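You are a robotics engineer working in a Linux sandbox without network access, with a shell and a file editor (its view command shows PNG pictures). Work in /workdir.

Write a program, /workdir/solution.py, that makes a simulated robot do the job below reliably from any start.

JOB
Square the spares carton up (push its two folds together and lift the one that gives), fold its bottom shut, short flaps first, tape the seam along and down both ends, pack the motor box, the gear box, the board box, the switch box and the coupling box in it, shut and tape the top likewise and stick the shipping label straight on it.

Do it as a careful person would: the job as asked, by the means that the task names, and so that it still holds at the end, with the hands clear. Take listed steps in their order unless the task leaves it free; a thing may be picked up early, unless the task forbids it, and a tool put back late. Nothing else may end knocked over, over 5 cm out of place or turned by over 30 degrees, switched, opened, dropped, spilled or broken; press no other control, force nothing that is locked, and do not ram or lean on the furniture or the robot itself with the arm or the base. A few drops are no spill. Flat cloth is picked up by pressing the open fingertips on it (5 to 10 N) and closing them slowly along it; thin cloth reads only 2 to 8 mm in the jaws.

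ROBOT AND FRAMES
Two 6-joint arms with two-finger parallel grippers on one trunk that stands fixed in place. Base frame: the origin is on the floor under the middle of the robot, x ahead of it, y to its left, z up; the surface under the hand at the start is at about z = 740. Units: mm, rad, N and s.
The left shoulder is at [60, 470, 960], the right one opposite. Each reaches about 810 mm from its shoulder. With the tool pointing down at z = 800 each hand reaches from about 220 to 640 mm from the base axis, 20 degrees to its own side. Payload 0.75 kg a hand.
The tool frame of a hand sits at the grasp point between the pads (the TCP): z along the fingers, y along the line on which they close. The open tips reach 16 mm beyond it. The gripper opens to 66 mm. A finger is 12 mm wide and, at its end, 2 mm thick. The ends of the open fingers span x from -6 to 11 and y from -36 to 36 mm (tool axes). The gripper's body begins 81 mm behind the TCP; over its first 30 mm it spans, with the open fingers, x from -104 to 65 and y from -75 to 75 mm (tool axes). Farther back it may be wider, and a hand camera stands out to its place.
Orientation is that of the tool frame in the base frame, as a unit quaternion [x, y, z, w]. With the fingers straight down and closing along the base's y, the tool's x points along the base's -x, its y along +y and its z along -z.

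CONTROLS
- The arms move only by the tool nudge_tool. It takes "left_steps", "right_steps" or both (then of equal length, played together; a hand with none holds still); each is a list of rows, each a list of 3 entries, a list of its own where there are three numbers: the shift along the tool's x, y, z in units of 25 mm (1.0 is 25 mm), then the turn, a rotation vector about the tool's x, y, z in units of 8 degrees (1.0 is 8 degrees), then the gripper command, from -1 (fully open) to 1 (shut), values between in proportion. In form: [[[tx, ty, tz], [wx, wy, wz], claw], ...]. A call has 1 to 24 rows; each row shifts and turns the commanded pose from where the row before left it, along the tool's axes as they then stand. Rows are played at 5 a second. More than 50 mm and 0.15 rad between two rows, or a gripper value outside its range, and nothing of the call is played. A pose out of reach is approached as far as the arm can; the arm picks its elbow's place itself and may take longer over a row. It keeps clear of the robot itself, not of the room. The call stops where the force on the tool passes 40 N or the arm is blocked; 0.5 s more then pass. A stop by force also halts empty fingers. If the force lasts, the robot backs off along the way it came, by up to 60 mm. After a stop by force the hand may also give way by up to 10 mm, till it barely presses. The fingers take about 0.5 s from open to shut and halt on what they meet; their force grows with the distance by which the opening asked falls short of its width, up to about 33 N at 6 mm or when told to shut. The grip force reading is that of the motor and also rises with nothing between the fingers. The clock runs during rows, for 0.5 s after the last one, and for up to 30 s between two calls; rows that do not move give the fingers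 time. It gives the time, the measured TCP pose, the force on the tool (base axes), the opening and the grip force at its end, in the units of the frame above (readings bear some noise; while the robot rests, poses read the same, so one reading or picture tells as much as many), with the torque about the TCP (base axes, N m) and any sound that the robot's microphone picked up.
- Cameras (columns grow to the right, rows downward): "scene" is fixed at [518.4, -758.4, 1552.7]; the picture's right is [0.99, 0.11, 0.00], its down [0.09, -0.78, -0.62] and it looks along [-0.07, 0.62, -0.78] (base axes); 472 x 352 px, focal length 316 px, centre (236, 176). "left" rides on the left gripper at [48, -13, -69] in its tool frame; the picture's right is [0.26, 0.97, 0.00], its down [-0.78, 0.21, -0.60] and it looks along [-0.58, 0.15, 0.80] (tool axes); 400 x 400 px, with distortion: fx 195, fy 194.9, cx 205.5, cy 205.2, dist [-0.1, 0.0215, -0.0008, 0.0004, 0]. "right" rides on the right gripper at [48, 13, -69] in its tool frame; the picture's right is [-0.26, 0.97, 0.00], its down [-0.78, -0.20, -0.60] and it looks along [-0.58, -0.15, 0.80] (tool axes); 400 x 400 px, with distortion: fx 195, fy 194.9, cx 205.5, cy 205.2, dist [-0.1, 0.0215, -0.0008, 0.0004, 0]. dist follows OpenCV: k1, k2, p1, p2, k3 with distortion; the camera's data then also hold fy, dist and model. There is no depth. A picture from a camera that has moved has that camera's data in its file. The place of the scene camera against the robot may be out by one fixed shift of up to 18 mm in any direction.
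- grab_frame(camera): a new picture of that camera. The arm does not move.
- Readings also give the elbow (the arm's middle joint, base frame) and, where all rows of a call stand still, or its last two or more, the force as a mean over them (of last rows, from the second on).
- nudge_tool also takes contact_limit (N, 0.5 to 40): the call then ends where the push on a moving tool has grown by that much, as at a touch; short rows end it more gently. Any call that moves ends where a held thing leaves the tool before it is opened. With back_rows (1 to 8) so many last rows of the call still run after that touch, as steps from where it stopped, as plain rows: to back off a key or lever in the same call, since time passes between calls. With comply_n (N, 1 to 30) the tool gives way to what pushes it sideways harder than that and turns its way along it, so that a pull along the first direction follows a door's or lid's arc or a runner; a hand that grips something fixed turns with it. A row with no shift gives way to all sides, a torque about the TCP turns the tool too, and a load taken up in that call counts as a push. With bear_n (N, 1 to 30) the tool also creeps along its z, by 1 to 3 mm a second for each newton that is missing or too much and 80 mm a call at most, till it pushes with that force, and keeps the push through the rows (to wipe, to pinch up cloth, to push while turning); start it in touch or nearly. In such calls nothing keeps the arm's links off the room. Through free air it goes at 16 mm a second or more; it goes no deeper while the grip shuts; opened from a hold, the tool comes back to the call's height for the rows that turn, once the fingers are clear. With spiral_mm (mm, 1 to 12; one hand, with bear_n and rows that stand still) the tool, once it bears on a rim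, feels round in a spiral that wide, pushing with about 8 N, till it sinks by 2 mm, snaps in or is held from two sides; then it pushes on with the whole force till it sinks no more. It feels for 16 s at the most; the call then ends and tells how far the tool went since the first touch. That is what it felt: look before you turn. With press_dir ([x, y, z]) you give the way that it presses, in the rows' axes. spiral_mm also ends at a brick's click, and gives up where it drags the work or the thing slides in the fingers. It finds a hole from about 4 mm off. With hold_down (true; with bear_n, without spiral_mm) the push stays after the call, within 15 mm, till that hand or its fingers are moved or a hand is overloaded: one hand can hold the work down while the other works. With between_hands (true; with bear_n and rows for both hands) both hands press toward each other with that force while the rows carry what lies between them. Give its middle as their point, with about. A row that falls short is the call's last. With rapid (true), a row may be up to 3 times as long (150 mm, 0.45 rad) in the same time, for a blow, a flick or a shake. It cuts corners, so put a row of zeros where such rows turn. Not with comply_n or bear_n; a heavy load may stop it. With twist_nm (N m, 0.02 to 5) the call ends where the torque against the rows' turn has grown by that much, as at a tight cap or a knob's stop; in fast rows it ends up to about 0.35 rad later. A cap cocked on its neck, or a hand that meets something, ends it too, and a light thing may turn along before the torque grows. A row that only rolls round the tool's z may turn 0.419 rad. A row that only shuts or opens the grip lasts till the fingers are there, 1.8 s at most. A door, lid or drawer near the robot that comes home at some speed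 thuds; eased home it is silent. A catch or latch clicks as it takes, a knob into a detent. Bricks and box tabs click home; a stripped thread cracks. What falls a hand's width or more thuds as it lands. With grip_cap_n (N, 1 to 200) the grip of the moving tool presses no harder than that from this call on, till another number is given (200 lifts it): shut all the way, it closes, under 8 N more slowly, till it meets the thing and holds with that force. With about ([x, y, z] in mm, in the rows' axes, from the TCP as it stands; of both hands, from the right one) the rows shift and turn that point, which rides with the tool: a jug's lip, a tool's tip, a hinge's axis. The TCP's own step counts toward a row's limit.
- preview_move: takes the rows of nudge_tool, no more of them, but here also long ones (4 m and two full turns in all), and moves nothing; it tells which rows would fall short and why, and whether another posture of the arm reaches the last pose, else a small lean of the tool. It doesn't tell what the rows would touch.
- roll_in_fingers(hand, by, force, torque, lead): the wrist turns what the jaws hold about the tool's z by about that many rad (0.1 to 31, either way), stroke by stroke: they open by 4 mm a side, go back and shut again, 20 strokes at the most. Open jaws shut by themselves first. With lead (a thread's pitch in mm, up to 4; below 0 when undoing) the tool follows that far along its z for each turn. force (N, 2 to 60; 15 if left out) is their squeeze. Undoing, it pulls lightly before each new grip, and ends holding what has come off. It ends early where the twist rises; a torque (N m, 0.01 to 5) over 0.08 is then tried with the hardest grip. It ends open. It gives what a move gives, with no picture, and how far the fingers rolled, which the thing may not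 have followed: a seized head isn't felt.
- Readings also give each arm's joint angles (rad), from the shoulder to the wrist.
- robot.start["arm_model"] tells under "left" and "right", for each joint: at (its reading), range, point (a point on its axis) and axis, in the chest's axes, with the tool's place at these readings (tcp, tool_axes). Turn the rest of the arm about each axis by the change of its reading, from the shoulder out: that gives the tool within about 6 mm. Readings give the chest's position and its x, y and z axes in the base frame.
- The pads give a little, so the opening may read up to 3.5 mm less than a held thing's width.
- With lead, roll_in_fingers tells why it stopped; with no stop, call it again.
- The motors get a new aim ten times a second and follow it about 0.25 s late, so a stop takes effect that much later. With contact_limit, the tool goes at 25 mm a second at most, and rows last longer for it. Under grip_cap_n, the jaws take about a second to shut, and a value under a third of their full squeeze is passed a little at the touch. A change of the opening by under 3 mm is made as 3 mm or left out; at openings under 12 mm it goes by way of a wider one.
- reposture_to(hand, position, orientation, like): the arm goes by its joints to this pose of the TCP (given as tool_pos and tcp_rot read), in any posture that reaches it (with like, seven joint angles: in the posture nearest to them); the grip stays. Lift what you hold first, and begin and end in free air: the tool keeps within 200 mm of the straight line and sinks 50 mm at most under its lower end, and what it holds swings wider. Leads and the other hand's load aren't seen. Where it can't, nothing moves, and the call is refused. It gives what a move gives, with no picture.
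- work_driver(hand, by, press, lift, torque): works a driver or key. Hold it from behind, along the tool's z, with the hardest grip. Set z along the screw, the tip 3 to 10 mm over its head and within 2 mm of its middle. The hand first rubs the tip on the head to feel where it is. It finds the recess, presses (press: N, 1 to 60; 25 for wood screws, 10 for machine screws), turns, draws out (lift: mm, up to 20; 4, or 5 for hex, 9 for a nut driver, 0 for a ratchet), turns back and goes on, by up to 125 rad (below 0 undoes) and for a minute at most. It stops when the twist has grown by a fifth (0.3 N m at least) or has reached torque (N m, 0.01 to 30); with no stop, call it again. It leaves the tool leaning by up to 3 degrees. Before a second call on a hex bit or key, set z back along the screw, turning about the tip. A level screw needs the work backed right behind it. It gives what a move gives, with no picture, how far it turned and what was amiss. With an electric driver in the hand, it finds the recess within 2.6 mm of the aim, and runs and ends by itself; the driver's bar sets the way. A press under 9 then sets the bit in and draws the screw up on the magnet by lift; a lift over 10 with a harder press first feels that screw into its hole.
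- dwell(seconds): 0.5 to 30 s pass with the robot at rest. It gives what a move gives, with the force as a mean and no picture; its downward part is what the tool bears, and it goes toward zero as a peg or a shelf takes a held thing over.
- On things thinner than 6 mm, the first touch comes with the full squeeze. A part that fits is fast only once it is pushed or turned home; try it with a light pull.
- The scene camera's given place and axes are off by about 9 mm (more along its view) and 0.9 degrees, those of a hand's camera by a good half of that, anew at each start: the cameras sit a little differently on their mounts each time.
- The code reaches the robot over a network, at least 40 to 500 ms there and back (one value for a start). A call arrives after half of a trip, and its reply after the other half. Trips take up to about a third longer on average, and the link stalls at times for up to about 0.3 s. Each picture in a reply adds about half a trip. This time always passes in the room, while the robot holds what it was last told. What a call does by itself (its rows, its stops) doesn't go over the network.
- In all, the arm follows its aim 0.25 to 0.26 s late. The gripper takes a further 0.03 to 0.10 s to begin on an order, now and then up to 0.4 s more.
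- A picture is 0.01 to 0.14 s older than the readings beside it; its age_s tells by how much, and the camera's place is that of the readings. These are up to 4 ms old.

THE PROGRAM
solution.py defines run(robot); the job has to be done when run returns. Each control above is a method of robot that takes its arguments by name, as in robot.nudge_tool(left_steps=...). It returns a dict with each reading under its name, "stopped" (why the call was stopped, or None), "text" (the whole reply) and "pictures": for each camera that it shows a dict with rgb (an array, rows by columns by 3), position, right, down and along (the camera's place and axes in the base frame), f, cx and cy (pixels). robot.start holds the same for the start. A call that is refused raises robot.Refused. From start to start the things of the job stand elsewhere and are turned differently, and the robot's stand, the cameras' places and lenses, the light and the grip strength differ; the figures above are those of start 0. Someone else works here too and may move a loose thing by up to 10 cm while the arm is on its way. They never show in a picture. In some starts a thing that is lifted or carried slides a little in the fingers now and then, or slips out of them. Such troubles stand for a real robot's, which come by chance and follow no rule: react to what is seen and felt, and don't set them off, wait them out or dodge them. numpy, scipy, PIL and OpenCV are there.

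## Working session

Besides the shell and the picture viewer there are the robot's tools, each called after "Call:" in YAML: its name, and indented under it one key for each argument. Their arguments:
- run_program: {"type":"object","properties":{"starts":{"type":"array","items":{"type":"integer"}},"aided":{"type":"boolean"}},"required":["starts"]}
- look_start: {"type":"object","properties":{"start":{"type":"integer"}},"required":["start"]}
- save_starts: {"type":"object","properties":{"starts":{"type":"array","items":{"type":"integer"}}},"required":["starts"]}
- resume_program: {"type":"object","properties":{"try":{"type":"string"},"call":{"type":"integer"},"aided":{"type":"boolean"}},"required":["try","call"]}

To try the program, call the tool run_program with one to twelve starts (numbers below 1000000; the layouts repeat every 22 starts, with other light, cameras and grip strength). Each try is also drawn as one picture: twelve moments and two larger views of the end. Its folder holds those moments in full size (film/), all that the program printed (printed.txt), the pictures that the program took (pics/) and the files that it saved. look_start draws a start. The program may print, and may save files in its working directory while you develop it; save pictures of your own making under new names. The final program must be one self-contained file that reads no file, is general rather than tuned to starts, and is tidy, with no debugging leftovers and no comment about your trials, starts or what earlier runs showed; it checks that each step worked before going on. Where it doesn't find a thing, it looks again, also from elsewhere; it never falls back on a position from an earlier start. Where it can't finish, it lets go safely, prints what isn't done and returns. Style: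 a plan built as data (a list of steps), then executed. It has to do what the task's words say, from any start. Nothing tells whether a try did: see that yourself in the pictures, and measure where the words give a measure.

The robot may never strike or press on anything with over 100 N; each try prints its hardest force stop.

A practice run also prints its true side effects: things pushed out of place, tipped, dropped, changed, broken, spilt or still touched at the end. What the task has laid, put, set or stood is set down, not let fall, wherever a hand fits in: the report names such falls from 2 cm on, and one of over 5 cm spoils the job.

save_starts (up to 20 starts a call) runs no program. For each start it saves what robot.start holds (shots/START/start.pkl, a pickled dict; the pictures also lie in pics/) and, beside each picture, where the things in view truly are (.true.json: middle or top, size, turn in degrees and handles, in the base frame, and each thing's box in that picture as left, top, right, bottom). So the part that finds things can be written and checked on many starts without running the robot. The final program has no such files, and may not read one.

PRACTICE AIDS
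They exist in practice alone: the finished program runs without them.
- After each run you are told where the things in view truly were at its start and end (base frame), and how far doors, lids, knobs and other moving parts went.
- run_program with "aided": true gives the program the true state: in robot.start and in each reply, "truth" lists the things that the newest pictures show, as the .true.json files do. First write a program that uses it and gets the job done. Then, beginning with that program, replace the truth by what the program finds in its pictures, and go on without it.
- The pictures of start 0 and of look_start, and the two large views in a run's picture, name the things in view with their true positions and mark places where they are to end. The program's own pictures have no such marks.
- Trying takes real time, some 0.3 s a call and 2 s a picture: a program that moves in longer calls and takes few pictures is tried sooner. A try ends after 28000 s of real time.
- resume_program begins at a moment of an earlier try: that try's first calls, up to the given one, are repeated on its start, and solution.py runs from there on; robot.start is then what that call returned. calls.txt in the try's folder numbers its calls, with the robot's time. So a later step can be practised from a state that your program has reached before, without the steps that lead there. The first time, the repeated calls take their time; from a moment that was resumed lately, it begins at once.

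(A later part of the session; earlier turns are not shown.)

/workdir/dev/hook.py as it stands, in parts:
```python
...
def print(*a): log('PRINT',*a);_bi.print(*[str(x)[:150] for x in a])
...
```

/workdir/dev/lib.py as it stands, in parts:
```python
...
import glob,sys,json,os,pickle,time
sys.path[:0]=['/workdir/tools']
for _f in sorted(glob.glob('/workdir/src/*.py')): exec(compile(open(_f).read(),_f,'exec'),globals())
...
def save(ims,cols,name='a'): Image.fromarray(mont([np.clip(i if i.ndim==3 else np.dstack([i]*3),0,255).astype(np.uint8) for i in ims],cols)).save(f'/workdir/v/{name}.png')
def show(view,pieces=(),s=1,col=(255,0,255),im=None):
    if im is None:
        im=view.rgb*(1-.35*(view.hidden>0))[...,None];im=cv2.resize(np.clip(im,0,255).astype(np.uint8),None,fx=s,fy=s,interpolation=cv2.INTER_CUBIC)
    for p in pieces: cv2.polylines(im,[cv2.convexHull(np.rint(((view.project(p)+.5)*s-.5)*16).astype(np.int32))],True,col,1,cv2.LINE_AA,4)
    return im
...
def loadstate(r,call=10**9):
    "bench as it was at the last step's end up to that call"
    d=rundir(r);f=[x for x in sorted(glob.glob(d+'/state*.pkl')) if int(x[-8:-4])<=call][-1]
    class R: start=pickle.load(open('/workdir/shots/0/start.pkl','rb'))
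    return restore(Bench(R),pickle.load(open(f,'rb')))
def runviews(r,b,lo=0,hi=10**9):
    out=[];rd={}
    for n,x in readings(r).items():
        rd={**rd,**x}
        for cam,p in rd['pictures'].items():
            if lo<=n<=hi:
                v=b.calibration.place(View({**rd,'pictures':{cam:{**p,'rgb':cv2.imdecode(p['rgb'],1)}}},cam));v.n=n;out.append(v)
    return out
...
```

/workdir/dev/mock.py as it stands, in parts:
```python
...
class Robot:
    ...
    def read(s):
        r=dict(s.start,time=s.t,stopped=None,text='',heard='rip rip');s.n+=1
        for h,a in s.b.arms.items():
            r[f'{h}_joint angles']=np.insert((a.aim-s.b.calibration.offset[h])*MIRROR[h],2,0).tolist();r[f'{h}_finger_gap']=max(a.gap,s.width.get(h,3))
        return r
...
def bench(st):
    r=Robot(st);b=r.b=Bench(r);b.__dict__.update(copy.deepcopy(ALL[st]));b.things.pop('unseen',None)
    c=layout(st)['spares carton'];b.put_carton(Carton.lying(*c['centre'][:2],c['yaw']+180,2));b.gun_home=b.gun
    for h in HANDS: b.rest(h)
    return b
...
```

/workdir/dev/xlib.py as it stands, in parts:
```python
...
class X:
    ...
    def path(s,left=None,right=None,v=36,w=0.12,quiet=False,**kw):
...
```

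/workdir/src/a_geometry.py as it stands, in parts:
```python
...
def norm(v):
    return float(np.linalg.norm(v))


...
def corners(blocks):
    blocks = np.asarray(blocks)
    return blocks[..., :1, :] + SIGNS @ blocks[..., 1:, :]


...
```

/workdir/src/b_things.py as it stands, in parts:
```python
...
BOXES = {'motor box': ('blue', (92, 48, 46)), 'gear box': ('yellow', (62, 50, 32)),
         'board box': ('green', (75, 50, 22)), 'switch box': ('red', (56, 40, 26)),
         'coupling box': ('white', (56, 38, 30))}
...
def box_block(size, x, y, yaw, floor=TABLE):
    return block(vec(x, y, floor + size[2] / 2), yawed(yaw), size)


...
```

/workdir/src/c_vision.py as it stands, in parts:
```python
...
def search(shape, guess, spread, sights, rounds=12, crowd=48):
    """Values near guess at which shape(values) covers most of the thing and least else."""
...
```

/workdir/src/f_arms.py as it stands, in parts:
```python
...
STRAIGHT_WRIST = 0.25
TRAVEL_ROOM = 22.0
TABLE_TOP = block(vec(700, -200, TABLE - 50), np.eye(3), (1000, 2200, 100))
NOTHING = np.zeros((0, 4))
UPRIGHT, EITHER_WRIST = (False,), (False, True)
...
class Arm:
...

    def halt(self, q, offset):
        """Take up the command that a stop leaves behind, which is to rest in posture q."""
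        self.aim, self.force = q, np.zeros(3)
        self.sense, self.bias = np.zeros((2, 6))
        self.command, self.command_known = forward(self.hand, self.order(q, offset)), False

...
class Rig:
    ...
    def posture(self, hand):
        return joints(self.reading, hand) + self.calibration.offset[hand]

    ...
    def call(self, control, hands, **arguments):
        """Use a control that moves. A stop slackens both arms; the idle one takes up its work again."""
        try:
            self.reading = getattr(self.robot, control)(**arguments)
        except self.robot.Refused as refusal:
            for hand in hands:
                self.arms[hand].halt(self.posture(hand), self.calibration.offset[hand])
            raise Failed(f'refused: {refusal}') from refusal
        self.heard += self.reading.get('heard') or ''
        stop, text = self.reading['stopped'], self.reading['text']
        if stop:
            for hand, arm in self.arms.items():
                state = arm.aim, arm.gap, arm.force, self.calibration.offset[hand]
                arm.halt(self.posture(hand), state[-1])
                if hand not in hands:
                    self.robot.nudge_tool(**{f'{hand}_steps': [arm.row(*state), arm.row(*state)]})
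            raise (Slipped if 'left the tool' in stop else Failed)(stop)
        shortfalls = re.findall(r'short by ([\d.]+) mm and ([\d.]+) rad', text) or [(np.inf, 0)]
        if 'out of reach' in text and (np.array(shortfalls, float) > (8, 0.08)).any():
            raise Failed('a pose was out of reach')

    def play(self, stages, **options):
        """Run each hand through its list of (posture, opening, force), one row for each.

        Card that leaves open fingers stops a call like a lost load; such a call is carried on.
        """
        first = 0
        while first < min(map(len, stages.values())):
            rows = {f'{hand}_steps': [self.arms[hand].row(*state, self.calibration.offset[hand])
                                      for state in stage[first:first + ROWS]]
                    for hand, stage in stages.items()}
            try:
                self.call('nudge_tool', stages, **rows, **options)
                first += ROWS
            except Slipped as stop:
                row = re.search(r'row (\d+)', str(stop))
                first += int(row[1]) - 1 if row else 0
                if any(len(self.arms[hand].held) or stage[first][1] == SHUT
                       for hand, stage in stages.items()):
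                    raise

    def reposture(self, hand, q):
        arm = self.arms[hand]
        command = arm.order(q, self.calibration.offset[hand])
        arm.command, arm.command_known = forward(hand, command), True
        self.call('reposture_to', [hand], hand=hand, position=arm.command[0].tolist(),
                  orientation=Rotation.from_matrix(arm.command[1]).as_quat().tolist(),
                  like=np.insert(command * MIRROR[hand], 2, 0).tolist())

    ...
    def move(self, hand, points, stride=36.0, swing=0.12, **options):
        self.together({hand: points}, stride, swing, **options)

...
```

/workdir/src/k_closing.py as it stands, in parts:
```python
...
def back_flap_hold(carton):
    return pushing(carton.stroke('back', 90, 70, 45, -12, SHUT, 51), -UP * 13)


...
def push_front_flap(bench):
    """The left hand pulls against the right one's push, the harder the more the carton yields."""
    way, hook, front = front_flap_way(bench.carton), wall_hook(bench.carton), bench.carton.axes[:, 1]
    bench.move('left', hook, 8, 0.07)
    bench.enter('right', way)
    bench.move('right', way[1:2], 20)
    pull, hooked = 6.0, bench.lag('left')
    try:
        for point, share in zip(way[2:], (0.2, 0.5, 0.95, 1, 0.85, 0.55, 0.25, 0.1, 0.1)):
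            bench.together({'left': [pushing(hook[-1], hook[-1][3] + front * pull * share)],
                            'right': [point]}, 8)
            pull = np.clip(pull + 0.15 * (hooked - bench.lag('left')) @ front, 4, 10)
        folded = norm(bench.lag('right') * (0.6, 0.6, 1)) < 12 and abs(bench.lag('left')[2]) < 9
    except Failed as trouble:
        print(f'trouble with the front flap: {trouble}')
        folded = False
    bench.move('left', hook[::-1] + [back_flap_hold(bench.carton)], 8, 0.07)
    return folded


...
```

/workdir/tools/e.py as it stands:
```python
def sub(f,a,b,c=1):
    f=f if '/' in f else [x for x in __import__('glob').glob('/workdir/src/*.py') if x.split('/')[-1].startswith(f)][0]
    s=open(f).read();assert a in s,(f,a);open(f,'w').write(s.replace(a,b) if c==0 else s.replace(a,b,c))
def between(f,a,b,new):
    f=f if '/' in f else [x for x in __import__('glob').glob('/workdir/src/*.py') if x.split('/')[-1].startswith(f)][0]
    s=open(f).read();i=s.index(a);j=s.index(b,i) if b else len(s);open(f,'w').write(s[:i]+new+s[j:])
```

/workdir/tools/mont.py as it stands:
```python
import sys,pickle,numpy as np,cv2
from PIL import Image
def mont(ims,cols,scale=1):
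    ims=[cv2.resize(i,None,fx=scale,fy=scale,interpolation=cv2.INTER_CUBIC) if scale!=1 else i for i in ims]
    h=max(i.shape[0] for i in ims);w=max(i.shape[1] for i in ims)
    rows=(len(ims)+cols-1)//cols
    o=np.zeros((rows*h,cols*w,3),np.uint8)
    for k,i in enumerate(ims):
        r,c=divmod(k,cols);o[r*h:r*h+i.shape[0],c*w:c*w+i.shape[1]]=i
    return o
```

```bash
cd /workdir; python - <<'E'
import sys;sys.path.insert(0,'/workdir/tools')
from e import *
sub('f_arms','''    def halt(self, q, offset):
        """Take up the command that a stop leaves behind, which is to rest in posture q."""
        self.aim, self.force = q, np.zeros(3)
''','''    def halt(self, q, offset, force=np.zeros(3)):
        """Take up the command that a stop leaves behind: to rest in posture q, with this push."""
        self.aim, self.force = q, force
''')
sub('f_arms','''        """Use a control that moves. A stop slackens both arms; the idle one takes up its work again."""
''','''        """Use a control that moves.

        A stop slackens both arms, but for what springy card still presses back with.
        The idle arm takes up its work again.
        """
''')
sub('f_arms','''                arm.halt(self.posture(hand), state[-1])
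''','''                arm.halt(self.posture(hand), state[-1], arm.force * 0.2 * (hand in hands))
''')
sub('f_arms','''        Card that leaves open fingers stops a call like a lost load; such a call is carried on.
        """
        first = 0
''','''        Card that leaves open fingers stops a call like a lost load, and the joints' friction can
        make a firm push of an empty hand read as too hard; such calls are carried on.
        """
        first, patience = 0, 2
''')
sub('f_arms','''                    raise

    def reposture''','''                    raise
            except Failed as stop:
                row = re.search(r'row (\\d+) \\((\\w+) hand\\): the force', str(stop))
                if not (row and patience and row[2] in stages) or len(self.arms[row[2]].held):
                    raise
                stages = {hand: stage[first + int(row[1]) - 1:] for hand, stage in stages.items()}
                if norm(stages[row[2]][0][2]) < FIRM_PUSH:
                    raise
                stages = {hand: [(*stage[0][:2], stage[0][2] * share) for share in (0.4, 0.6, 0.8)] + stage
                          for hand, stage in stages.items()}
                first, patience = 0, patience - 1

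    def reposture''')
sub('f_arms','TRAVEL_ROOM = 22.0\n','TRAVEL_ROOM = 22.0\nFIRM_PUSH = 9.5\n')
sub('k_closing','''    bench.move('left', hook[::-1] + [back_flap_hold(bench.carton)], 8, 0.07)
''','''    bench.move('left', [hook[-2], hook[0][:2] + (14,) + hook[0][3:], hook[0]], 8, 0.07)
''') if False else None
E
cat runs/114_start60/printed.txt | cut -c1-200 | uniq -c; grep -v "settle" runs/114_start60/log.txt | cut -c1-230 | sed -n 1,90p; cat src/i_boxes.py
```

```text
      1 trouble in "clear the boxes off the work place": the switch box has been moved
     11 trouble in "clear the boxes off the work place": the switch box is not to be seen
      1 not done: clear the boxes off the work place; choose a site for the open tube; square the carton and stand it up; spread the long flaps; fold the bottom shut; t
START 60
== calibrate the arms and cameras () call 0 t0
   cpu 3 site None
MARK 32
    snap 33:  [503, -168, 742] y-89.0 t0; backW 178
== find the things on the table () call 33 t47
   cpu 1 site None
MARK 46
    snap 47:  [503, -168, 742] y-89.0 t0; backW 178
== clear the boxes off the work place () call 47 t67
#50 t74 take_box:1636 | r lag(-2,1,1) r0 g65.9 F(0,0,0) est(0,0,0) rd19
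#52 t75 take_box:1638 | r lag(-1,1,-1) r0 g65.9 F(0,0,0) est(0,-1,1) rd6
#55 t79 take_box:1640 | r lag(-1,-3,-4) r1 g65.9 F(0,0,0) est(0,0,1) rd19
#56 t80 grip:1211 take_box:1643 | r lag(0,-3,-5) r0 g47.6 F(0,0,0) est(-1,-1,2) rd5
#57 t82 take_box:1650 | r lag(0,-3,-8) r1 g47.6 F(0,0,0) est(0,-1,3) rd9
#62 t92 set_box_down:1668 | r lag(-2,0,0) r0 g47.6 F(0,0,0) est(0,0,2) rd1
#63 t94 set_box_down:1670 | r lag(-2,1,0) r0 g47.6 F(0,0,0) est(0,0,1) rd9
#64 t95 grip:1211 set_box_down:1671 | r lag(-2,2,0) r1 g60.6 F(0,0,0) est(0,0,1) rd8
#65 t96 set_box_down:1673 | r lag(-2,1,1) r0 g60.6 F(0,0,0) est(0,0,1) rd8
#66 t97 set_box_down:1674 | r lag(1,-2,2) r1 g60.6 F(0,0,0) est(0,1,1) rd5
#70 t105 take_box:1636 | l lag(-1,-3,0) r0 g65.9 F(0,0,0) est(0,1,1) rd4
#72 t107 take_box:1638 | l lag(0,-2,0) r0 g65.9 F(0,0,0) est(0,0,0) rd4
#75 t110 take_box:1640 | l lag(-1,2,-2) r0 g65.9 F(0,0,0) est(0,0,-1) rd11
#76 t112 grip:1211 take_box:1643 | l lag(0,2,0) r0 g36.3 F(0,0,0) est(0,0,-1) rd13
#77 t114 take_box:1650 | l lag(-2,1,-1) r0 g36.3 F(0,0,0) est(0,0,-1) rd6
#80 t123 set_box_down:1668 | l lag(-2,0,-1) r0 g36.3 F(0,0,0) est(-1,2,0) rd4
#81 t125 set_box_down:1670 | l lag(-3,0,1) r0 g36.3 F(0,0,0) est(1,-1,-1) rd17
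#82 t126 grip:1211 set_box_down:1671 | l lag(-3,1,-3) r1 g51.2 F(0,0,0) est(1,0,1) rd13
#83 t127 set_box_down:1673 | l lag(-2,0,-1) r0 g51.2 F(0,0,0) est(1,0,0) rd11
#84 t128 set_box_down:1674 | l lag(-1,-2,0) r0 g51.2 F(0,0,0) est(0,0,1) rd6
#88 t139 take_box:1636 | r lag(-1,2,-2) r0 g65.7 F(0,0,0) est(0,-1,2) rd5
#90 t140 take_box:1638 | r lag(-3,-2,-3) r1 g65.7 F(0,0,0) est(1,1,0) rd11
#94 t145 take_box:1640 | r lag(0,0,3) r0 g65.7 F(0,0,0) est(1,1,-1) rd4
#95 t147 grip:1211 take_box:1643 | r lag(1,0,2) r0 g36.3 F(0,0,0) est(0,1,0) rd6
#96 t148 take_box:1650 | r lag(0,-1,-1) r0 g36.3 F(0,0,0) est(-1,-1,1) rd6
#101 t158 set_box_down:1668 | r lag(1,0,1) r0 g36.3 F(0,0,0) est(-1,1,1) rd4
#102 t160 set_box_down:1670 | r lag(1,0,5) r1 g36.3 F(0,0,0) est(0,-1,-3) rd9
#103 t162 grip:1211 set_box_down:1671 | r lag(1,-1,5) r1 g51.2 F(0,0,0) est(0,0,-3) rd2
#104 t163 set_box_down:1673 | r lag(-2,2,-2) r0 g51.2 F(0,0,0) est(0,0,2) rd5
#105 t164 set_box_down:1674 | r lag(1,-2,1) r0 g51.2 F(0,0,0) est(-1,1,1) rd7
#108 t170 take_box:1636 | l lag(0,0,1) r0 g65.9 F(0,0,0) est(0,0,0) rd6
#110 t172 take_box:1638 | l lag(-1,0,0) r0 g65.9 F(0,0,0) est(1,-1,0) rd7
#111 t173 take_box:1640 | l lag(0,-1,0) r0 g65.9 F(0,0,0) est(0,0,0) rd3
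#112 t175 grip:1211 take_box:1643 | l lag(1,-1,1) r0 g48.9 F(0,0,0) est(1,-1,0) rd17
#113 t177 take_box:1650 | l lag(0,-3,1) r1 g48.9 F(0,0,0) est(1,0,0) rd6
#116 t185 set_box_down:1668 | l lag(0,0,2) r0 g48.9 F(0,0,0) est(0,0,-1) rd4
#117 t186 set_box_down:1670 | l lag(0,0,4) r0 g48.9 F(0,0,0) est(0,0,-2) rd10
#118 t188 grip:1211 set_box_down:1671 | l lag(-3,1,-2) r1 g61.9 F(0,0,0) est(1,-1,1) rd18
#119 t189 set_box_down:1673 | l lag(-2,-2,-1) r1 g61.9 F(0,0,0) est(2,-1,1) rd6
#120 t190 set_box_down:1674 | l lag(0,-2,-1) r0 g61.9 F(0,0,0) est(1,-1,2) rd5
#125 t202 take_box:1636 | r lag(-5,4,1) r0 g65.9 F(0,0,0) est(1,-1,-1) rd5
#127 t203 take_box:1638 | r lag(-4,2,0) r0 g65.9 F(0,0,0) est(0,-1,0) rd3
#130 t207 take_box:1640 | r lag(-1,-3,-4) r1 g65.9 F(0,0,0) est(0,0,0) rd5
#131 t209 grip:1211 take_box:1643 | r lag(-1,-2,-3) r1 g49.0 F(0,0,0) est(0,-1,0) rd6
#132 t210 take_box:1650 | r lag(-1,-1,-3) r1 g49.0 F(0,0,0) est(0,0,0) rd6
#137 t220 set_box_down:1668 | r lag(2,0,5) r0 g48.9 F(0,0,0) est(0,-1,0) rd3
#138 t221 set_box_down:1670 | r lag(1,-1,5) r1 g48.9 F(0,0,0) est(0,0,-1) rd8
#139 t223 grip:1211 set_box_down:1671 | r lag(1,-1,5) r1 g61.9 F(0,0,0) est(0,0,-1) rd5
#140 t224 set_box_down:1673 | r lag(0,0,2) r1 g61.9 F(0,0,0) est(-1,1,0) rd7
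#141 t225 set_box_down:1674 | r lag(0,-1,3) r1 g61.9 F(0,0,0) est(-1,0,0) rd5
#144 t229 take_box:1636 | l lag(1,-1,-1) r0 g65.9 F(0,0,0) est(1,0,2) rd7
#146 t230 take_box:1638 | l lag(0,-2,0) r0 g65.9 F(0,0,0) est(1,0,0) rd4
#148 t233 take_box:1640 | l lag(0,0,-1) r1 g65.9 F(0,0,0) est(0,0,0) rd4
#149 t235 grip:1211 take_box:1643 | l lag(0,0,-1) r1 g49.0 F(0,0,0) est(0,0,0) rd5
#150 t237 take_box:1650 | l lag(1,0,-3) r1 g49.0 F(0,0,0) est(-1,0,2) rd7
#155 t245 set_box_down:1668 | l lag(-1,-2,0) r0 g49.0 F(0,0,0) est(1,-1,0) rd4
#156 t246 set_box_down:1670 | l lag(-1,-1,1) r0 g49.0 F(0,0,0) est(0,0,0) rd6
#157 t247 grip:1211 set_box_down:1671 | l lag(0,-2,1) r0 g62.0 F(0,0,0) est(0,0,0) rd3
#158 t249 set_box_down:1673 | l lag(-2,-3,-1) r0 g62.0 F(0,0,0) est(0,0,1) rd6
#159 t250 set_box_down:1674 | l lag(-2,-3,1) r0 g62.0 F(0,0,0) est(1,0,0) rd5
#164 t261 take_box:1636 | r lag(-5,5,1) r1 g65.9 F(0,0,0) est(2,0,0) rd4
#166 t262 take_box:1638 | r lag(-5,4,1) r1 g65.9 F(0,0,0) est(1,-1,0) rd4
#170 t267 take_box:1640 | r lag(0,-2,-1) r0 g65.9 F(0,0,0) est(0,0,1) rd4
#171 t269 grip:1211 take_box:1643 | r lag(0,-2,-1) r0 g49.0 F(0,0,0) est(0,0,1) rd7
#172 t271 take_box:1650 | r lag(0,-1,-2) r0 g49.0 F(0,0,0) est(0,-1,1) rd7
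#178 t281 set_box_down:1668 | r lag(1,3,0) r0 g49.0 F(0,0,0) est(0,0,2) rd4
#179 t282 set_box_down:1670 | r lag(3,2,7) r0 g49.0 F(0,0,0) est(1,-1,-2) rd10
#180 t284 grip:1211 set_box_down:1671 | r lag(3,0,8) r0 g62.0 F(0,0,0) est(1,-1,-2) rd3
#181 t286 set_box_down:1673 | r lag(1,1,2) r0 g62.0 F(0,0,0) est(-1,1,1) rd8
#182 t287 set_box_down:1674 | r lag(2,1,2) r0 g62.0 F(0,0,0) est(-2,1,2) rd6
PRINT trouble in "clear the boxes off the work place": the switch box has been moved
   DRAG switch box right [ 678.9 -173.   753. ] [-47.7  36.4   0. ] True
    snap 191:  [503, -168, 742] y-89.0 t0; backW 178; leftW 2
    snap 193:  [503, -168, 742] y-89.0 t0; backW 178; leftW 2
#194 t309 drag_box:1753 | r lag(0,-1,1) r0 g0.0 F(0,0,0) est(1,0,0) rd8
    snap 195:  [452, -170, 742] y-77.0 t0; backW 178; leftW 2
#196 t310 drag_box:1753 | r lag(1,-1,2) r0 g0.0 F(0,0,0) est(-1,-1,0) rd7
    snap 197:  [452, -170, 742] y-77.0 t0; backW 178; leftW 2
PRINT trouble in "clear the boxes off the work place": the switch box is not to be seen
PRINT trouble in "clear the boxes off the work place": the switch box is not to be seen


# ------------------------------------------------------------ steps: boxes

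# The widest side to grip and the cants to try, from the safest kind of grip to the riskiest.
GRIP_STYLES = ((53, (0,)), (53, (10, -10)), (58, (0,)), (63, (0,)))


def loosened(width):
    """The opening that lets a box go; a change by under 3 mm from it to OPEN would be left out."""
    return OPEN if width > 53 else min(width + 13, OPEN - 4)


def size_of(box):
    return 2 * np.linalg.norm(box[1:], axis=1)


def frame_of(box):
    return box[0], box[1:].T * 2 / size_of(box)


def moved(box, shift):
    return np.vstack([box[0] + shift, box[1:]])


def box_grips(size, widest):
    """Tool poses in a box's frame, with the width they grip: upright ones first."""
    leans = (0, 12, -12, 24, -24, 34, -34, 44, -44, 54, -54)
    for lean, side, sign in itertools.product(leans, (1, 0), (1, -1)):
        if size[side] < widest:
            jaws = np.eye(3)[side] * sign
            axes = axes_zy(cross(UP, jaws) * sin(lean) - UP * cos(lean), jaws)
            height = max(size[2] - 20, 5.5 + TIP * cos(lean) + 6 * abs(sin(lean)))
            yield (UP * (height - size[2] / 2), axes), size[side]


def onto(box, grip, gap, rise, cant=0.0):
    """Waypoints from above a box down to a grip on it; cant tips the jaws' line."""
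    position, level = compose(frame_of(box), grip)
    axes = spin(cross(level[:, 1], UP) * np.radians(cant)) @ level
    position = position + UP * abs(cant) * 0.35 - level[:, 1] * (level[:, 1] @ axes[:, 2]) * TIP
    return [(position + UP * rise, axes, gap), (position, axes, gap)]


def grip_ease(bench, hand, name, way):
    return bench.ease(hand, way, bench.ground(), ('arm', name), UPRIGHT)


@dataclass
class Carry:
    """How a box is to be gripped, and where it is to be set down from how high."""
    grip: tuple
    width: float
    cant: float
    place: np.ndarray
    rise: float


def plan_carry(bench, hand, name, places, styles=GRIP_STYLES, rise=60.0, leeway=6.0,
               touched=('table',)):
    """The easiest grip with which the box can go to the first of the places, or None."""
    box, without = bench.things[name][0], ('arm', name)
    for widest, cants in styles:
        grips = [(grip, width, cant) for grip, width in box_grips(size_of(box), widest)
                 for cant in cants
                 if grip_ease(bench, hand, name, onto(box, grip, OPEN, 70, cant)) > 4]
        for (grip, width, cant), place in itertools.product(grips, places):
            above, down = onto(place, grip, loosened(width), rise)
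            sway = cross(down[1][:, 1], UP) * 9
            way = [above, down, shifted(down, sway), shifted(down, -sway)]
            if bench.ease(hand, way, touched, without, UPRIGHT) > leeway:
                return Carry(grip, width, cant, place, rise)
    return None


def search_box(bench, name):
    """Look for a box that is not where it was, from ever more places."""
    last, views, (a, b, c) = bench.things[name][0][0], [], BOXES[name][1]
    ways_up = [(a, b, c), (a, c, b), (b, c, a)]
    for offset in (0, -170, 170, -400, 400, -650):
        target = vec(np.clip(last[0], 380, 560), np.clip(last[1] + offset, -950, 350), TABLE)
        views += [bench.peek(target), bench.look('scene')]
        if any(bench.see_box(name, views, reach, ways_up) for reach in (130, 900)):
            return
    raise Failed(f'the {name} is not to be seen')


def line_up(bench, hand, name, carry, leeway):
    """Look at the box from just above it; gives the waypoints down to it if it has stayed."""
    box = bench.things[name][0]
    if not bench.see_box(name, [bench.look(hand)], 60, [size_of(box)]):
        search_box(bench, name)
        raise Failed(f'the {name} was not where it had been')
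    seen = bench.things[name][0]
    seen[1:3] *= np.sign(seen[1] @ box[1])
    way = onto(seen, carry.grip, OPEN, 62, carry.cant)
    if np.abs(corners(seen) - corners(box)).max() > leeway or grip_ease(bench, hand, name, way) < 1:
        raise Failed(f'the {name} has been moved')
    return way


def take_box(bench, hand, name, carry):
    """Line the hand up with the box, make sure that it lies still, grip it and lift it."""
    arm, way = bench.arms[hand], onto(bench.things[name][0], carry.grip, OPEN, 70, carry.cant)
    bench.make_way(hand, way)
    bench.enter(hand, way, UPRIGHT)
    bench.move(hand, line_up(bench, hand, name, carry, 22)[:1], 9)
    down = line_up(bench, hand, name, carry, 7)[1]
    bench.move(hand, [shifted(down, UP * 42)], 9)
    bench.settle(hand)
    bench.move(hand, [down], 8)
    if norm(bench.lag(hand)) > 8:
        raise Failed(f'the fingers did not get round the {name}')
    bench.grip(hand, SHUT)
    if abs(bench.gap(hand) + 1 - carry.width) > 4.5:
        raise Failed(f'the fingers did not close on the {name}')
    size = size_of(bench.things[name][0])
    middle, axes = invert(carry.grip)
    ends = np.linspace(-1, 1, 3)[:, None] * axes[:, 0] * (size[0] - size[1]) / 2
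    arm.hold(np.insert(middle + ends, 3, np.hypot(*size[1:]) / 2 + 2, axis=1))
    bench.shift(hand, UP * 75, 15)


def check_held(bench, hand, name, carry):
    if abs(bench.gap(hand) + 1 - carry.width) > 5:
        raise Slipped(f'the {name} is gone from the fingers')


def bring_box(bench, hand, name, carry):
    way = onto(carry.place, carry.grip, SHUT, carry.rise)
    bench.make_way(hand, way)
    bench.enter(hand, way, UPRIGHT)
    bench.settle(hand)
    check_held(bench, hand, name, carry)


def set_box_down(bench, hand, name, carry):
    above, down = onto(carry.place, carry.grip, SHUT, carry.rise)
    bench.move(hand, [shifted(down, UP * 16)], 16)
    check_held(bench, hand, name, carry)
    bench.move(hand, [shifted(down, UP * -2.5)], 5)
    bench.grip(hand, loosened(carry.width))
    bench.arms[hand].hold(NOTHING)
    bench.shift(hand, UP * 30, 10)
    bench.shift(hand, UP * (carry.rise - 28), 25)


def carry_box(bench, hand, name, carry, stages=(bring_box, set_box_down)):
    """Take a box through the stages. If it falls, find it again; if a stage fails, put it back."""
    take_box(bench, hand, name, carry)
    origin, bench.things[name] = bench.things[name][0], []
    try:
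        for stage in stages:
            stage(bench, hand, name, carry)
        bench.things[name] = [carry.place]
    except Slipped:
        bench.things[name] = [box_block(size_of(origin), *bench.pose(hand)[0][:2], 0)]
        back_off(bench)
        search_box(bench, name)
        raise
    except Failed:
        try:
            if len(bench.arms[hand].held):
                bench.shift(hand, UP * max(0, carry.place[0, 2] + carry.rise - bench.pose(hand)[0][2]))
                for stage in (bring_box, set_box_down):
                    stage(bench, hand, name, replace(carry, place=origin, rise=70.0))
        finally:
            bench.things[name] = [origin]
        raise


def drag_tracks(bench, name, hands):
    """Tracks for a box, each as its gain, a half edge, a shift and whether it pushes the carton."""
    box, obstacles = bench.things[name][0], bench.loose([name, *bench.ground()]) + [PLATFORM]

    def worth(place):
        within_reach = any(grip_ease(bench, hand, name, onto(place, grip, OPEN, 70)) > 8
                           for hand in hands for grip, _ in box_grips(size_of(place), OPEN - 3))
        return (200 * within_reach + min(room_between([place], obstacles), 50)
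                - min(norm(place[0] - SHOULDER[hand]) for hand in hands) / 2)

    least, at_first = min(room_between([box], obstacles), 10) - 5, worth(box)
    for edge, skew, length in itertools.product([*box[1:3], *-box[1:3]], (0, 20, -20),
                                                (60, 100, 140)):
        shift = yawed(skew) @ unit(edge) * length
        track = [moved(box, shift * share) for share in (0.2, 0.4, 0.6, 0.8, 1)]
        if room_between(track, obstacles) > least and cell_value(bench.depth, track[-1][0])[0] > 55:
            push = np.mean([room_between([place], bench.things['carton']) < 12 for place in track])
            gain = worth(track[-1]) - at_first - abs(skew) / 4 - length * (0.2 + 2 * push)
            yield gain, edge, shift, push > 0


def hooking_ways(hand, box, edge, shift, beyond):
    """Ways for the shut fingers to reach over a box, or onto it, and to drag it along."""
    start = box[0] + box[3] - UP * 12 - edge - unit(edge) * beyond
    end = start + shift + unit(edge) * max(beyond - 8, 0)
    for lean, aside, roll in itertools.product((0, 25, 38, 48), (0, 30, -30), (0, 180, 90, 270)):
        toward = bearing(start - SHOULDER[hand]) + aside
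        axes = axes_zy(heading(toward, 90 - lean), heading(toward + 90)) @ yawed(roll)
        yield [(point - axes[:, 2] * TIP, axes, SHUT)
               for point in (start + UP * 60, start, end, end - unit(edge) * 10 + UP * 60)]


def plan_drag(bench, name, hands):
    """The hand, its way, the box's shift and whether it pushes the carton, for the best drag."""
    drags = [(gain + beyond * 2, edge, shift, pushes, beyond)
             for gain, edge, shift, pushes in drag_tracks(bench, name, hands) if gain > 0
             for beyond in (22, 12, -18)]
    for _, edge, shift, pushes, beyond in sorted(drags, key=lambda drag: -drag[0]):
        for hand in hands:
            for way in hooking_ways(hand, bench.things[name][0], edge, shift, beyond):
                if bench.ease(hand, way, [name, *bench.ground()], flips=UPRIGHT) > 4:
                    return hand, way, shift, pushes
    raise Failed(f'the {name} is out of reach')


def drag_box(bench, name, hands):
    """Drag a box that no grip reaches to a handier place; it may have to push the flat carton."""
    search_box(bench, name)
    hand, way, shift, pushes = plan_drag(bench, name, hands)
    bench.make_way(hand, way)
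    bench.enter(hand, way, UPRIGHT)
    bench.settle(hand)
    bench.move(hand, way[1:], 8)
    bench.things[name] = [moved(bench.things[name][0], shift)]
    search_box(bench, name)
    if pushes:
        see_lying(bench, doubt=(25, 25, 10, 2))


def free_spots(bench, name, room):
    """Bare cells, 15 mm apart, where a box has room and leaves room to take the tape gun."""
    radius = norm(size_of(bench.things[name][0])[:2]) / 2
    free = (bench.depth > radius + 5) & (smooth(bench.clear.astype(np.float32), 60) > 0.9)
    free &= ~cells_near(bench.loose([name]), room) & ~cells_near(bench.things['gun'], radius + 36)
    free &= ~cells_near(bench.things['gun'][:1], radius + 54)
    return GRID[::3, ::3][free[::3, ::3]]


def parking_border(bench):
    return max(bench.gun[1] - 40, -615)


def parking_places(bench, name):
    """Lists of places out of the way, nearest to the right arm first; the roomiest list first."""
    size, shoulder = size_of(bench.things[name][0]), SHOULDER['right'][:2]
    for room, border in (62, bench.gun[1] - 40), (62, parking_border(bench)), (48, parking_border(bench)):
        spots = [spot for spot in free_spots(bench, name, room) if spot[1] < border - 5]
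        spots.sort(key=lambda spot: norm(spot - shoulder))
        yield [box_block(size, *spot, bearing(spot - shoulder) + more)
               for spot in spots[:40] for more in (0, 180, 90, 270)]


def relay_places(bench, name):
    """A list of places between the arms, from which the right hand can take the box on."""
    box = bench.things[name][0]
    spots = [spot for spot in free_spots(bench, name, 68) if norm(spot - box[0, :2]) > 40]
    spots.sort(key=lambda spot: norm(spot - (300, 0)))
    yield [box_block(size_of(box), *spot, bearing(spot - SHOULDER['right'][:2]) + more)
           for spot in spots[:30] for more in (0, 180)]


def parked(bench, name):
    return bench.things[name][0][0, 1] < parking_border(bench)


def plan_parking(bench, names):
    """A hand, one of the boxes and how to carry it on its way to be parked; or None."""
    for style, hand, name in itertools.product(GRIP_STYLES, HANDS[::-1], names):
        for places in (parking_places if hand == 'right' else relay_places)(bench, name):
            carry = plan_carry(bench, hand, name, places, [style])
            if carry:
                return hand, name, carry
    return None


def park_boxes(bench):
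    """Move the boxes beyond the tape gun, by way of the left hand or a drag if need be."""
    for _ in range(3 * len(BOXES)):
        names = sorted((name for name in BOXES if not parked(bench, name)),
                       key=lambda name: norm(bench.things[name][0][0] - SHOULDER['right']))
        if not names:
            return
        plan = plan_parking(bench, names)
        if not plan:
            drag_box(bench, names[0], HANDS[::-1])
            continue
        carry_box(bench, *plan)
        if plan[0] == 'left':
            bench.rest('left')
    raise Failed('the boxes do not get parked')
```

```bash
cd /workdir; cat src/e_survey.py; cat > /tmp/t5.py <<'E'
exec(open('/workdir/dev/lib.py').read())
b=loadstate('114_start60',60)
vs=runviews('114_start60',b,183,215)
print([v.n for v in vs])
bl=[box_block(BOXES['switch box'][1],678.9-47.7,-173+36.4,0)]
ims=[cv2.resize(show(v,list(corners(b.things['carton']))+list(corners(b.things['switch box']))),(480,400)) for v in vs]
save(ims[:12],4)
E
python /tmp/t5.py
```

```text
# ------------------------------------------------------------------ survey

CELL = 5.0
GRID = np.stack(np.meshgrid(np.arange(150, 900, CELL), np.arange(-1200, 700, CELL),
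                            indexing='ij'), axis=-1)


def top_view(views, colour, height):
    """Map of how much a colour is seen at each GRID cell, at a height over the table."""
    total, weight = np.zeros(GRID.shape[:2]), np.full(GRID.shape[:2], 0.02)
    for view in views:
        rays = vec(*GRID[0, 0], TABLE + height) - view.pose[0]
        lens = np.array([[view.focal, 0, view.middle[0]], [0, view.focal, view.middle[1]],
                         [0, 0, 1]])
        warp = lens @ view.pose[1].T @ np.column_stack([(0, CELL, 0), (CELL, 0, 0), rays])
        shown, seen = (cv2.warpPerspective(image.astype(np.float32), warp, GRID.shape[1::-1],
                                           flags=cv2.INTER_LINEAR | cv2.WARP_INVERSE_MAP)
                       for image in (view.hidden == 0, view.colour(colour)))
        x, y = GRID[:, :1, 0] - view.pose[0][0], GRID[:1, :, 1] - view.pose[0][1]
        distance = np.sqrt(x * x + y * y + rays[2] ** 2)
        ahead = view.pose[1][0, 2] * x + view.pose[1][1, 2] * y + view.pose[1][2, 2] * rays[2] > 0
        trust = np.maximum(-rays[2] / distance - 0.25, 0) * 500 / distance * (shown > 0.99) * ahead
        total += trust * seen
        weight += trust
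    return total / weight


def smooth(chart, width):
    return cv2.GaussianBlur(chart, (0, 0), width / CELL / 3)


def peak(chart):
    index = np.unravel_index(chart.argmax(), chart.shape)
    return GRID[index], chart[index]


def cells_near(blocks, distance):
    """Mask of the cells within a distance of the blocks' footprints."""
    mask = np.ones(GRID.shape[:2], np.uint8)
    for points in corners(blocks):
        cells = np.rint((points[:, :2] - GRID[0, 0]) / CELL).astype(np.int32)
        cv2.fillConvexPoly(mask, cv2.convexHull(cells[:, ::-1].copy()), 0)
    return cv2.distanceTransform(mask, cv2.DIST_L2, 5) * CELL <= distance


def cell_value(chart, points):
    index = (np.asarray(points)[..., :2] - GRID[0, 0]) / CELL
    return map_coordinates(chart, np.moveaxis(np.atleast_2d(index), -1, 0), float, 1)


def largest_patch(mask):
    _, labels, stats, _ = cv2.connectedComponentsWithStats(mask.astype(np.uint8))
    return labels == 1 + stats[1:, cv2.CC_STAT_AREA].argmax() if mask.any() else mask


def table_depth(bare):
    """How far each cell lies inside the table's edge (below 0: outside it)."""
    patch = cv2.morphologyEx((bare > 0.55).astype(np.uint8), cv2.MORPH_OPEN, np.ones((8, 8)))
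    if patch.sum() * CELL ** 2 < 1e5:
        raise Failed('the table is not in view')
    top = np.zeros(patch.shape, np.uint8)
    cv2.fillConvexPoly(top, cv2.convexHull(cv2.findNonZero(patch)), 1)
    return (cv2.distanceTransform(top, cv2.DIST_L2, 5)
            - cv2.distanceTransform(1 - top, cv2.DIST_L2, 5)) * CELL


def best_views(views, point, count):
    """The views that show a point unhidden, from nearest and from most steeply above."""
    def merit(view):
        ray = view.pose[0] - point
        around = view.project(point + 35 * np.array([heading(a) for a in range(0, 360, 45)]))
        shown = (view.sample(view.hidden, around, 1) == 0).mean()
        return shown ** 3 * view.focal * ray[2] / (ray @ ray)
    return [view for view in sorted(views, key=merit, reverse=True)[:count] if merit(view) > 0.03]


def find_flat_carton(views):
    within_reach = (GRID[..., 0] < 720) & (GRID[..., 1] > -850)
    patch = largest_patch((top_view(views, 'card', 10) > 0.5) & within_reach)
    if patch.sum() * CELL ** 2 < 2e4:
        raise Failed('no flat carton in view')
    guess = np.r_[GRID[patch].mean(0) + (0, WIDTH / 2), 90]
    match = locate(flat_carton, guess, (45, 45, 18), [Sight.of(view, 'card') for view in views])
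    if not match.good(0.4, 40):
        raise Failed('the flat carton does not show clearly')
    return match.values


def find_gun(views, allowed):
    """The lying tape gun's x, y and yaw, or None."""
    red = top_view(views, 'red', 50) * allowed
    ring = smooth(top_view(views, 'tape', 50), 130)
    hub, strength = peak(smooth(red, 60) * ring)
    views = best_views(views, vec(*hub, TABLE + 50), 2)
    if strength < 0.03 or not views:
        return None
    yaw = max(range(0, 360, 5), key=lambda a: cell_value(
        red, [hub - heading(a + 10)[:2] * r for r in range(80, 190, 10)]).sum())
    guess = np.r_[hub - (yawed(yaw) @ ROLL)[:2], yaw]
    return locate_in_any(lambda v: gun_red_parts(gun_lying(*v)), guess, (10, 10, 6),
                         [Sight.of(view, 'red') for view in views], 0.5, 30)


def label_sight(view, point):
    """The label at a point is white, and brighter than any sheen on its feeder."""
    around = view.project(point + 25 * np.array([heading(a) for a in range(0, 360, 30)]))
    brightness = view.light / np.percentile(view.sample(view.light, around, 255), 80)
    inside = cv2.morphologyEx(view.colour('white') * ramp(brightness, 0.62, 0.78).astype(np.float32),
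                              cv2.MORPH_CLOSE, np.ones((3, 3)))
    return Sight(view, inside, 1 - inside)


def find_label(views, allowed):
    """The label's x, y and yaw on its feeder, or None."""
    white, dark = (top_view(views, colour, height) * allowed
                   for colour, height in (('white', FEEDER_SIZE[2]), ('dark', 65)))
    rough, strength = peak(smooth(white, 70) * smooth(dark, 150))
    centre = peak(smooth(white, 100) * (np.linalg.norm(GRID - rough, axis=2) < 40))[0]
    point = vec(*centre, TABLE + FEEDER_SIZE[2])
    sights = [label_sight(view, point) for view in best_views(views, point, 2)]
    if strength < 0.03 or not sights:
        return None
    return locate_in_any(lambda v: [corners(label_block(*v))], np.r_[centre, 0], (12, 12, 20),
                         sights, 0.5, 22)


def find_leaflet(views, bare, depth):
    """A block round the leaflet that stands at the back of the table, in a list."""
    white = (smooth(top_view(views, 'white', 0), 90) > 0.3) & (bare < 0.15)
    white &= (GRID[..., 0] > 550) & (depth > 100).any(0)
    patch = largest_patch(cv2.morphologyEx(white.astype(np.uint8), cv2.MORPH_OPEN, np.ones((9, 9))))
    if patch.sum() * CELL ** 2 < 1.5e4:
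        return []
    centre, size, angle = cv2.minAreaRect(GRID[patch].astype(np.float32))
    return [box_block(size + (270,), *centre, angle)]


def box_sight(view, colour):
    """A box shows by its colour, and by the pale print that this colour surrounds."""
    other = np.max([view.colour(name) for name in ('table', 'card', 'blue', 'yellow', 'green', 'red')
                    if name != colour], axis=0)
    own, printed = view.colour(colour), np.full(other.shape, colour == 'white', np.uint8)
    patches = cv2.dilate((own > 0.5).astype(np.uint8), np.ones((3, 3)))
    for patch in cv2.findContours(patches, cv2.RETR_EXTERNAL, cv2.CHAIN_APPROX_SIMPLE)[0]:
        cv2.fillConvexPoly(printed, cv2.convexHull(patch), 1)
    inside = np.maximum(own, view.colour('pale') * (1 - other) * printed)
    inside = cv2.morphologyEx(inside, cv2.MORPH_CLOSE, np.ones((5, 5)))
    return Sight(view, inside, 1 - inside)


def find_box(name, views, allowed, sizes):
    """The block of a box that lies with one of the sizes, the likeliest first; or None."""
    colour, height = BOXES[name][0], sizes[0][2]
    chart = top_view(views, colour, height * 0.8)
    chart = smooth(chart * allowed, 40) - 0.7 * smooth(chart, 150)
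    chart *= ramp(smooth(top_view(views, 'table', height / 2), 25), 0.7, 0.1)
    chart *= ramp(smooth(top_view(views, 'table', 0), 200), 0, 0.35)
    for _ in range(5):
        centre, strength = peak(chart)
        near = best_views(views, vec(*centre, TABLE + height), 2)
        if strength < 0.12 or not near:
            return None
        sights, found = [box_sight(view, colour) for view in near], []
        for size in sizes:
            match = locate(lambda v: [corners(box_block(size, *v))], np.r_[centre, 0, TABLE],
                           (9, 9, 60, 2), sights)
            if abs(match.values[3] - TABLE) < 14 and (match.good(0.55, 18) or match.good(0.4, 55)):
                merit = match.agreeing / match.total - abs(match.values[3] - TABLE) / 60
                found.append((merit + 0.15 * (size is sizes[0]), box_block(size, *match.values[:3])))
        if found:
            return max(found, key=lambda f: f[0])[1]
        chart[np.linalg.norm(GRID - centre, axis=2) < 45] = 0
    return None
[184, 187, 188, 191, 193, 195, 197, 199, 200, 202, 203, 205, 206, 208, 209, 211, 212, 214, 215]
```

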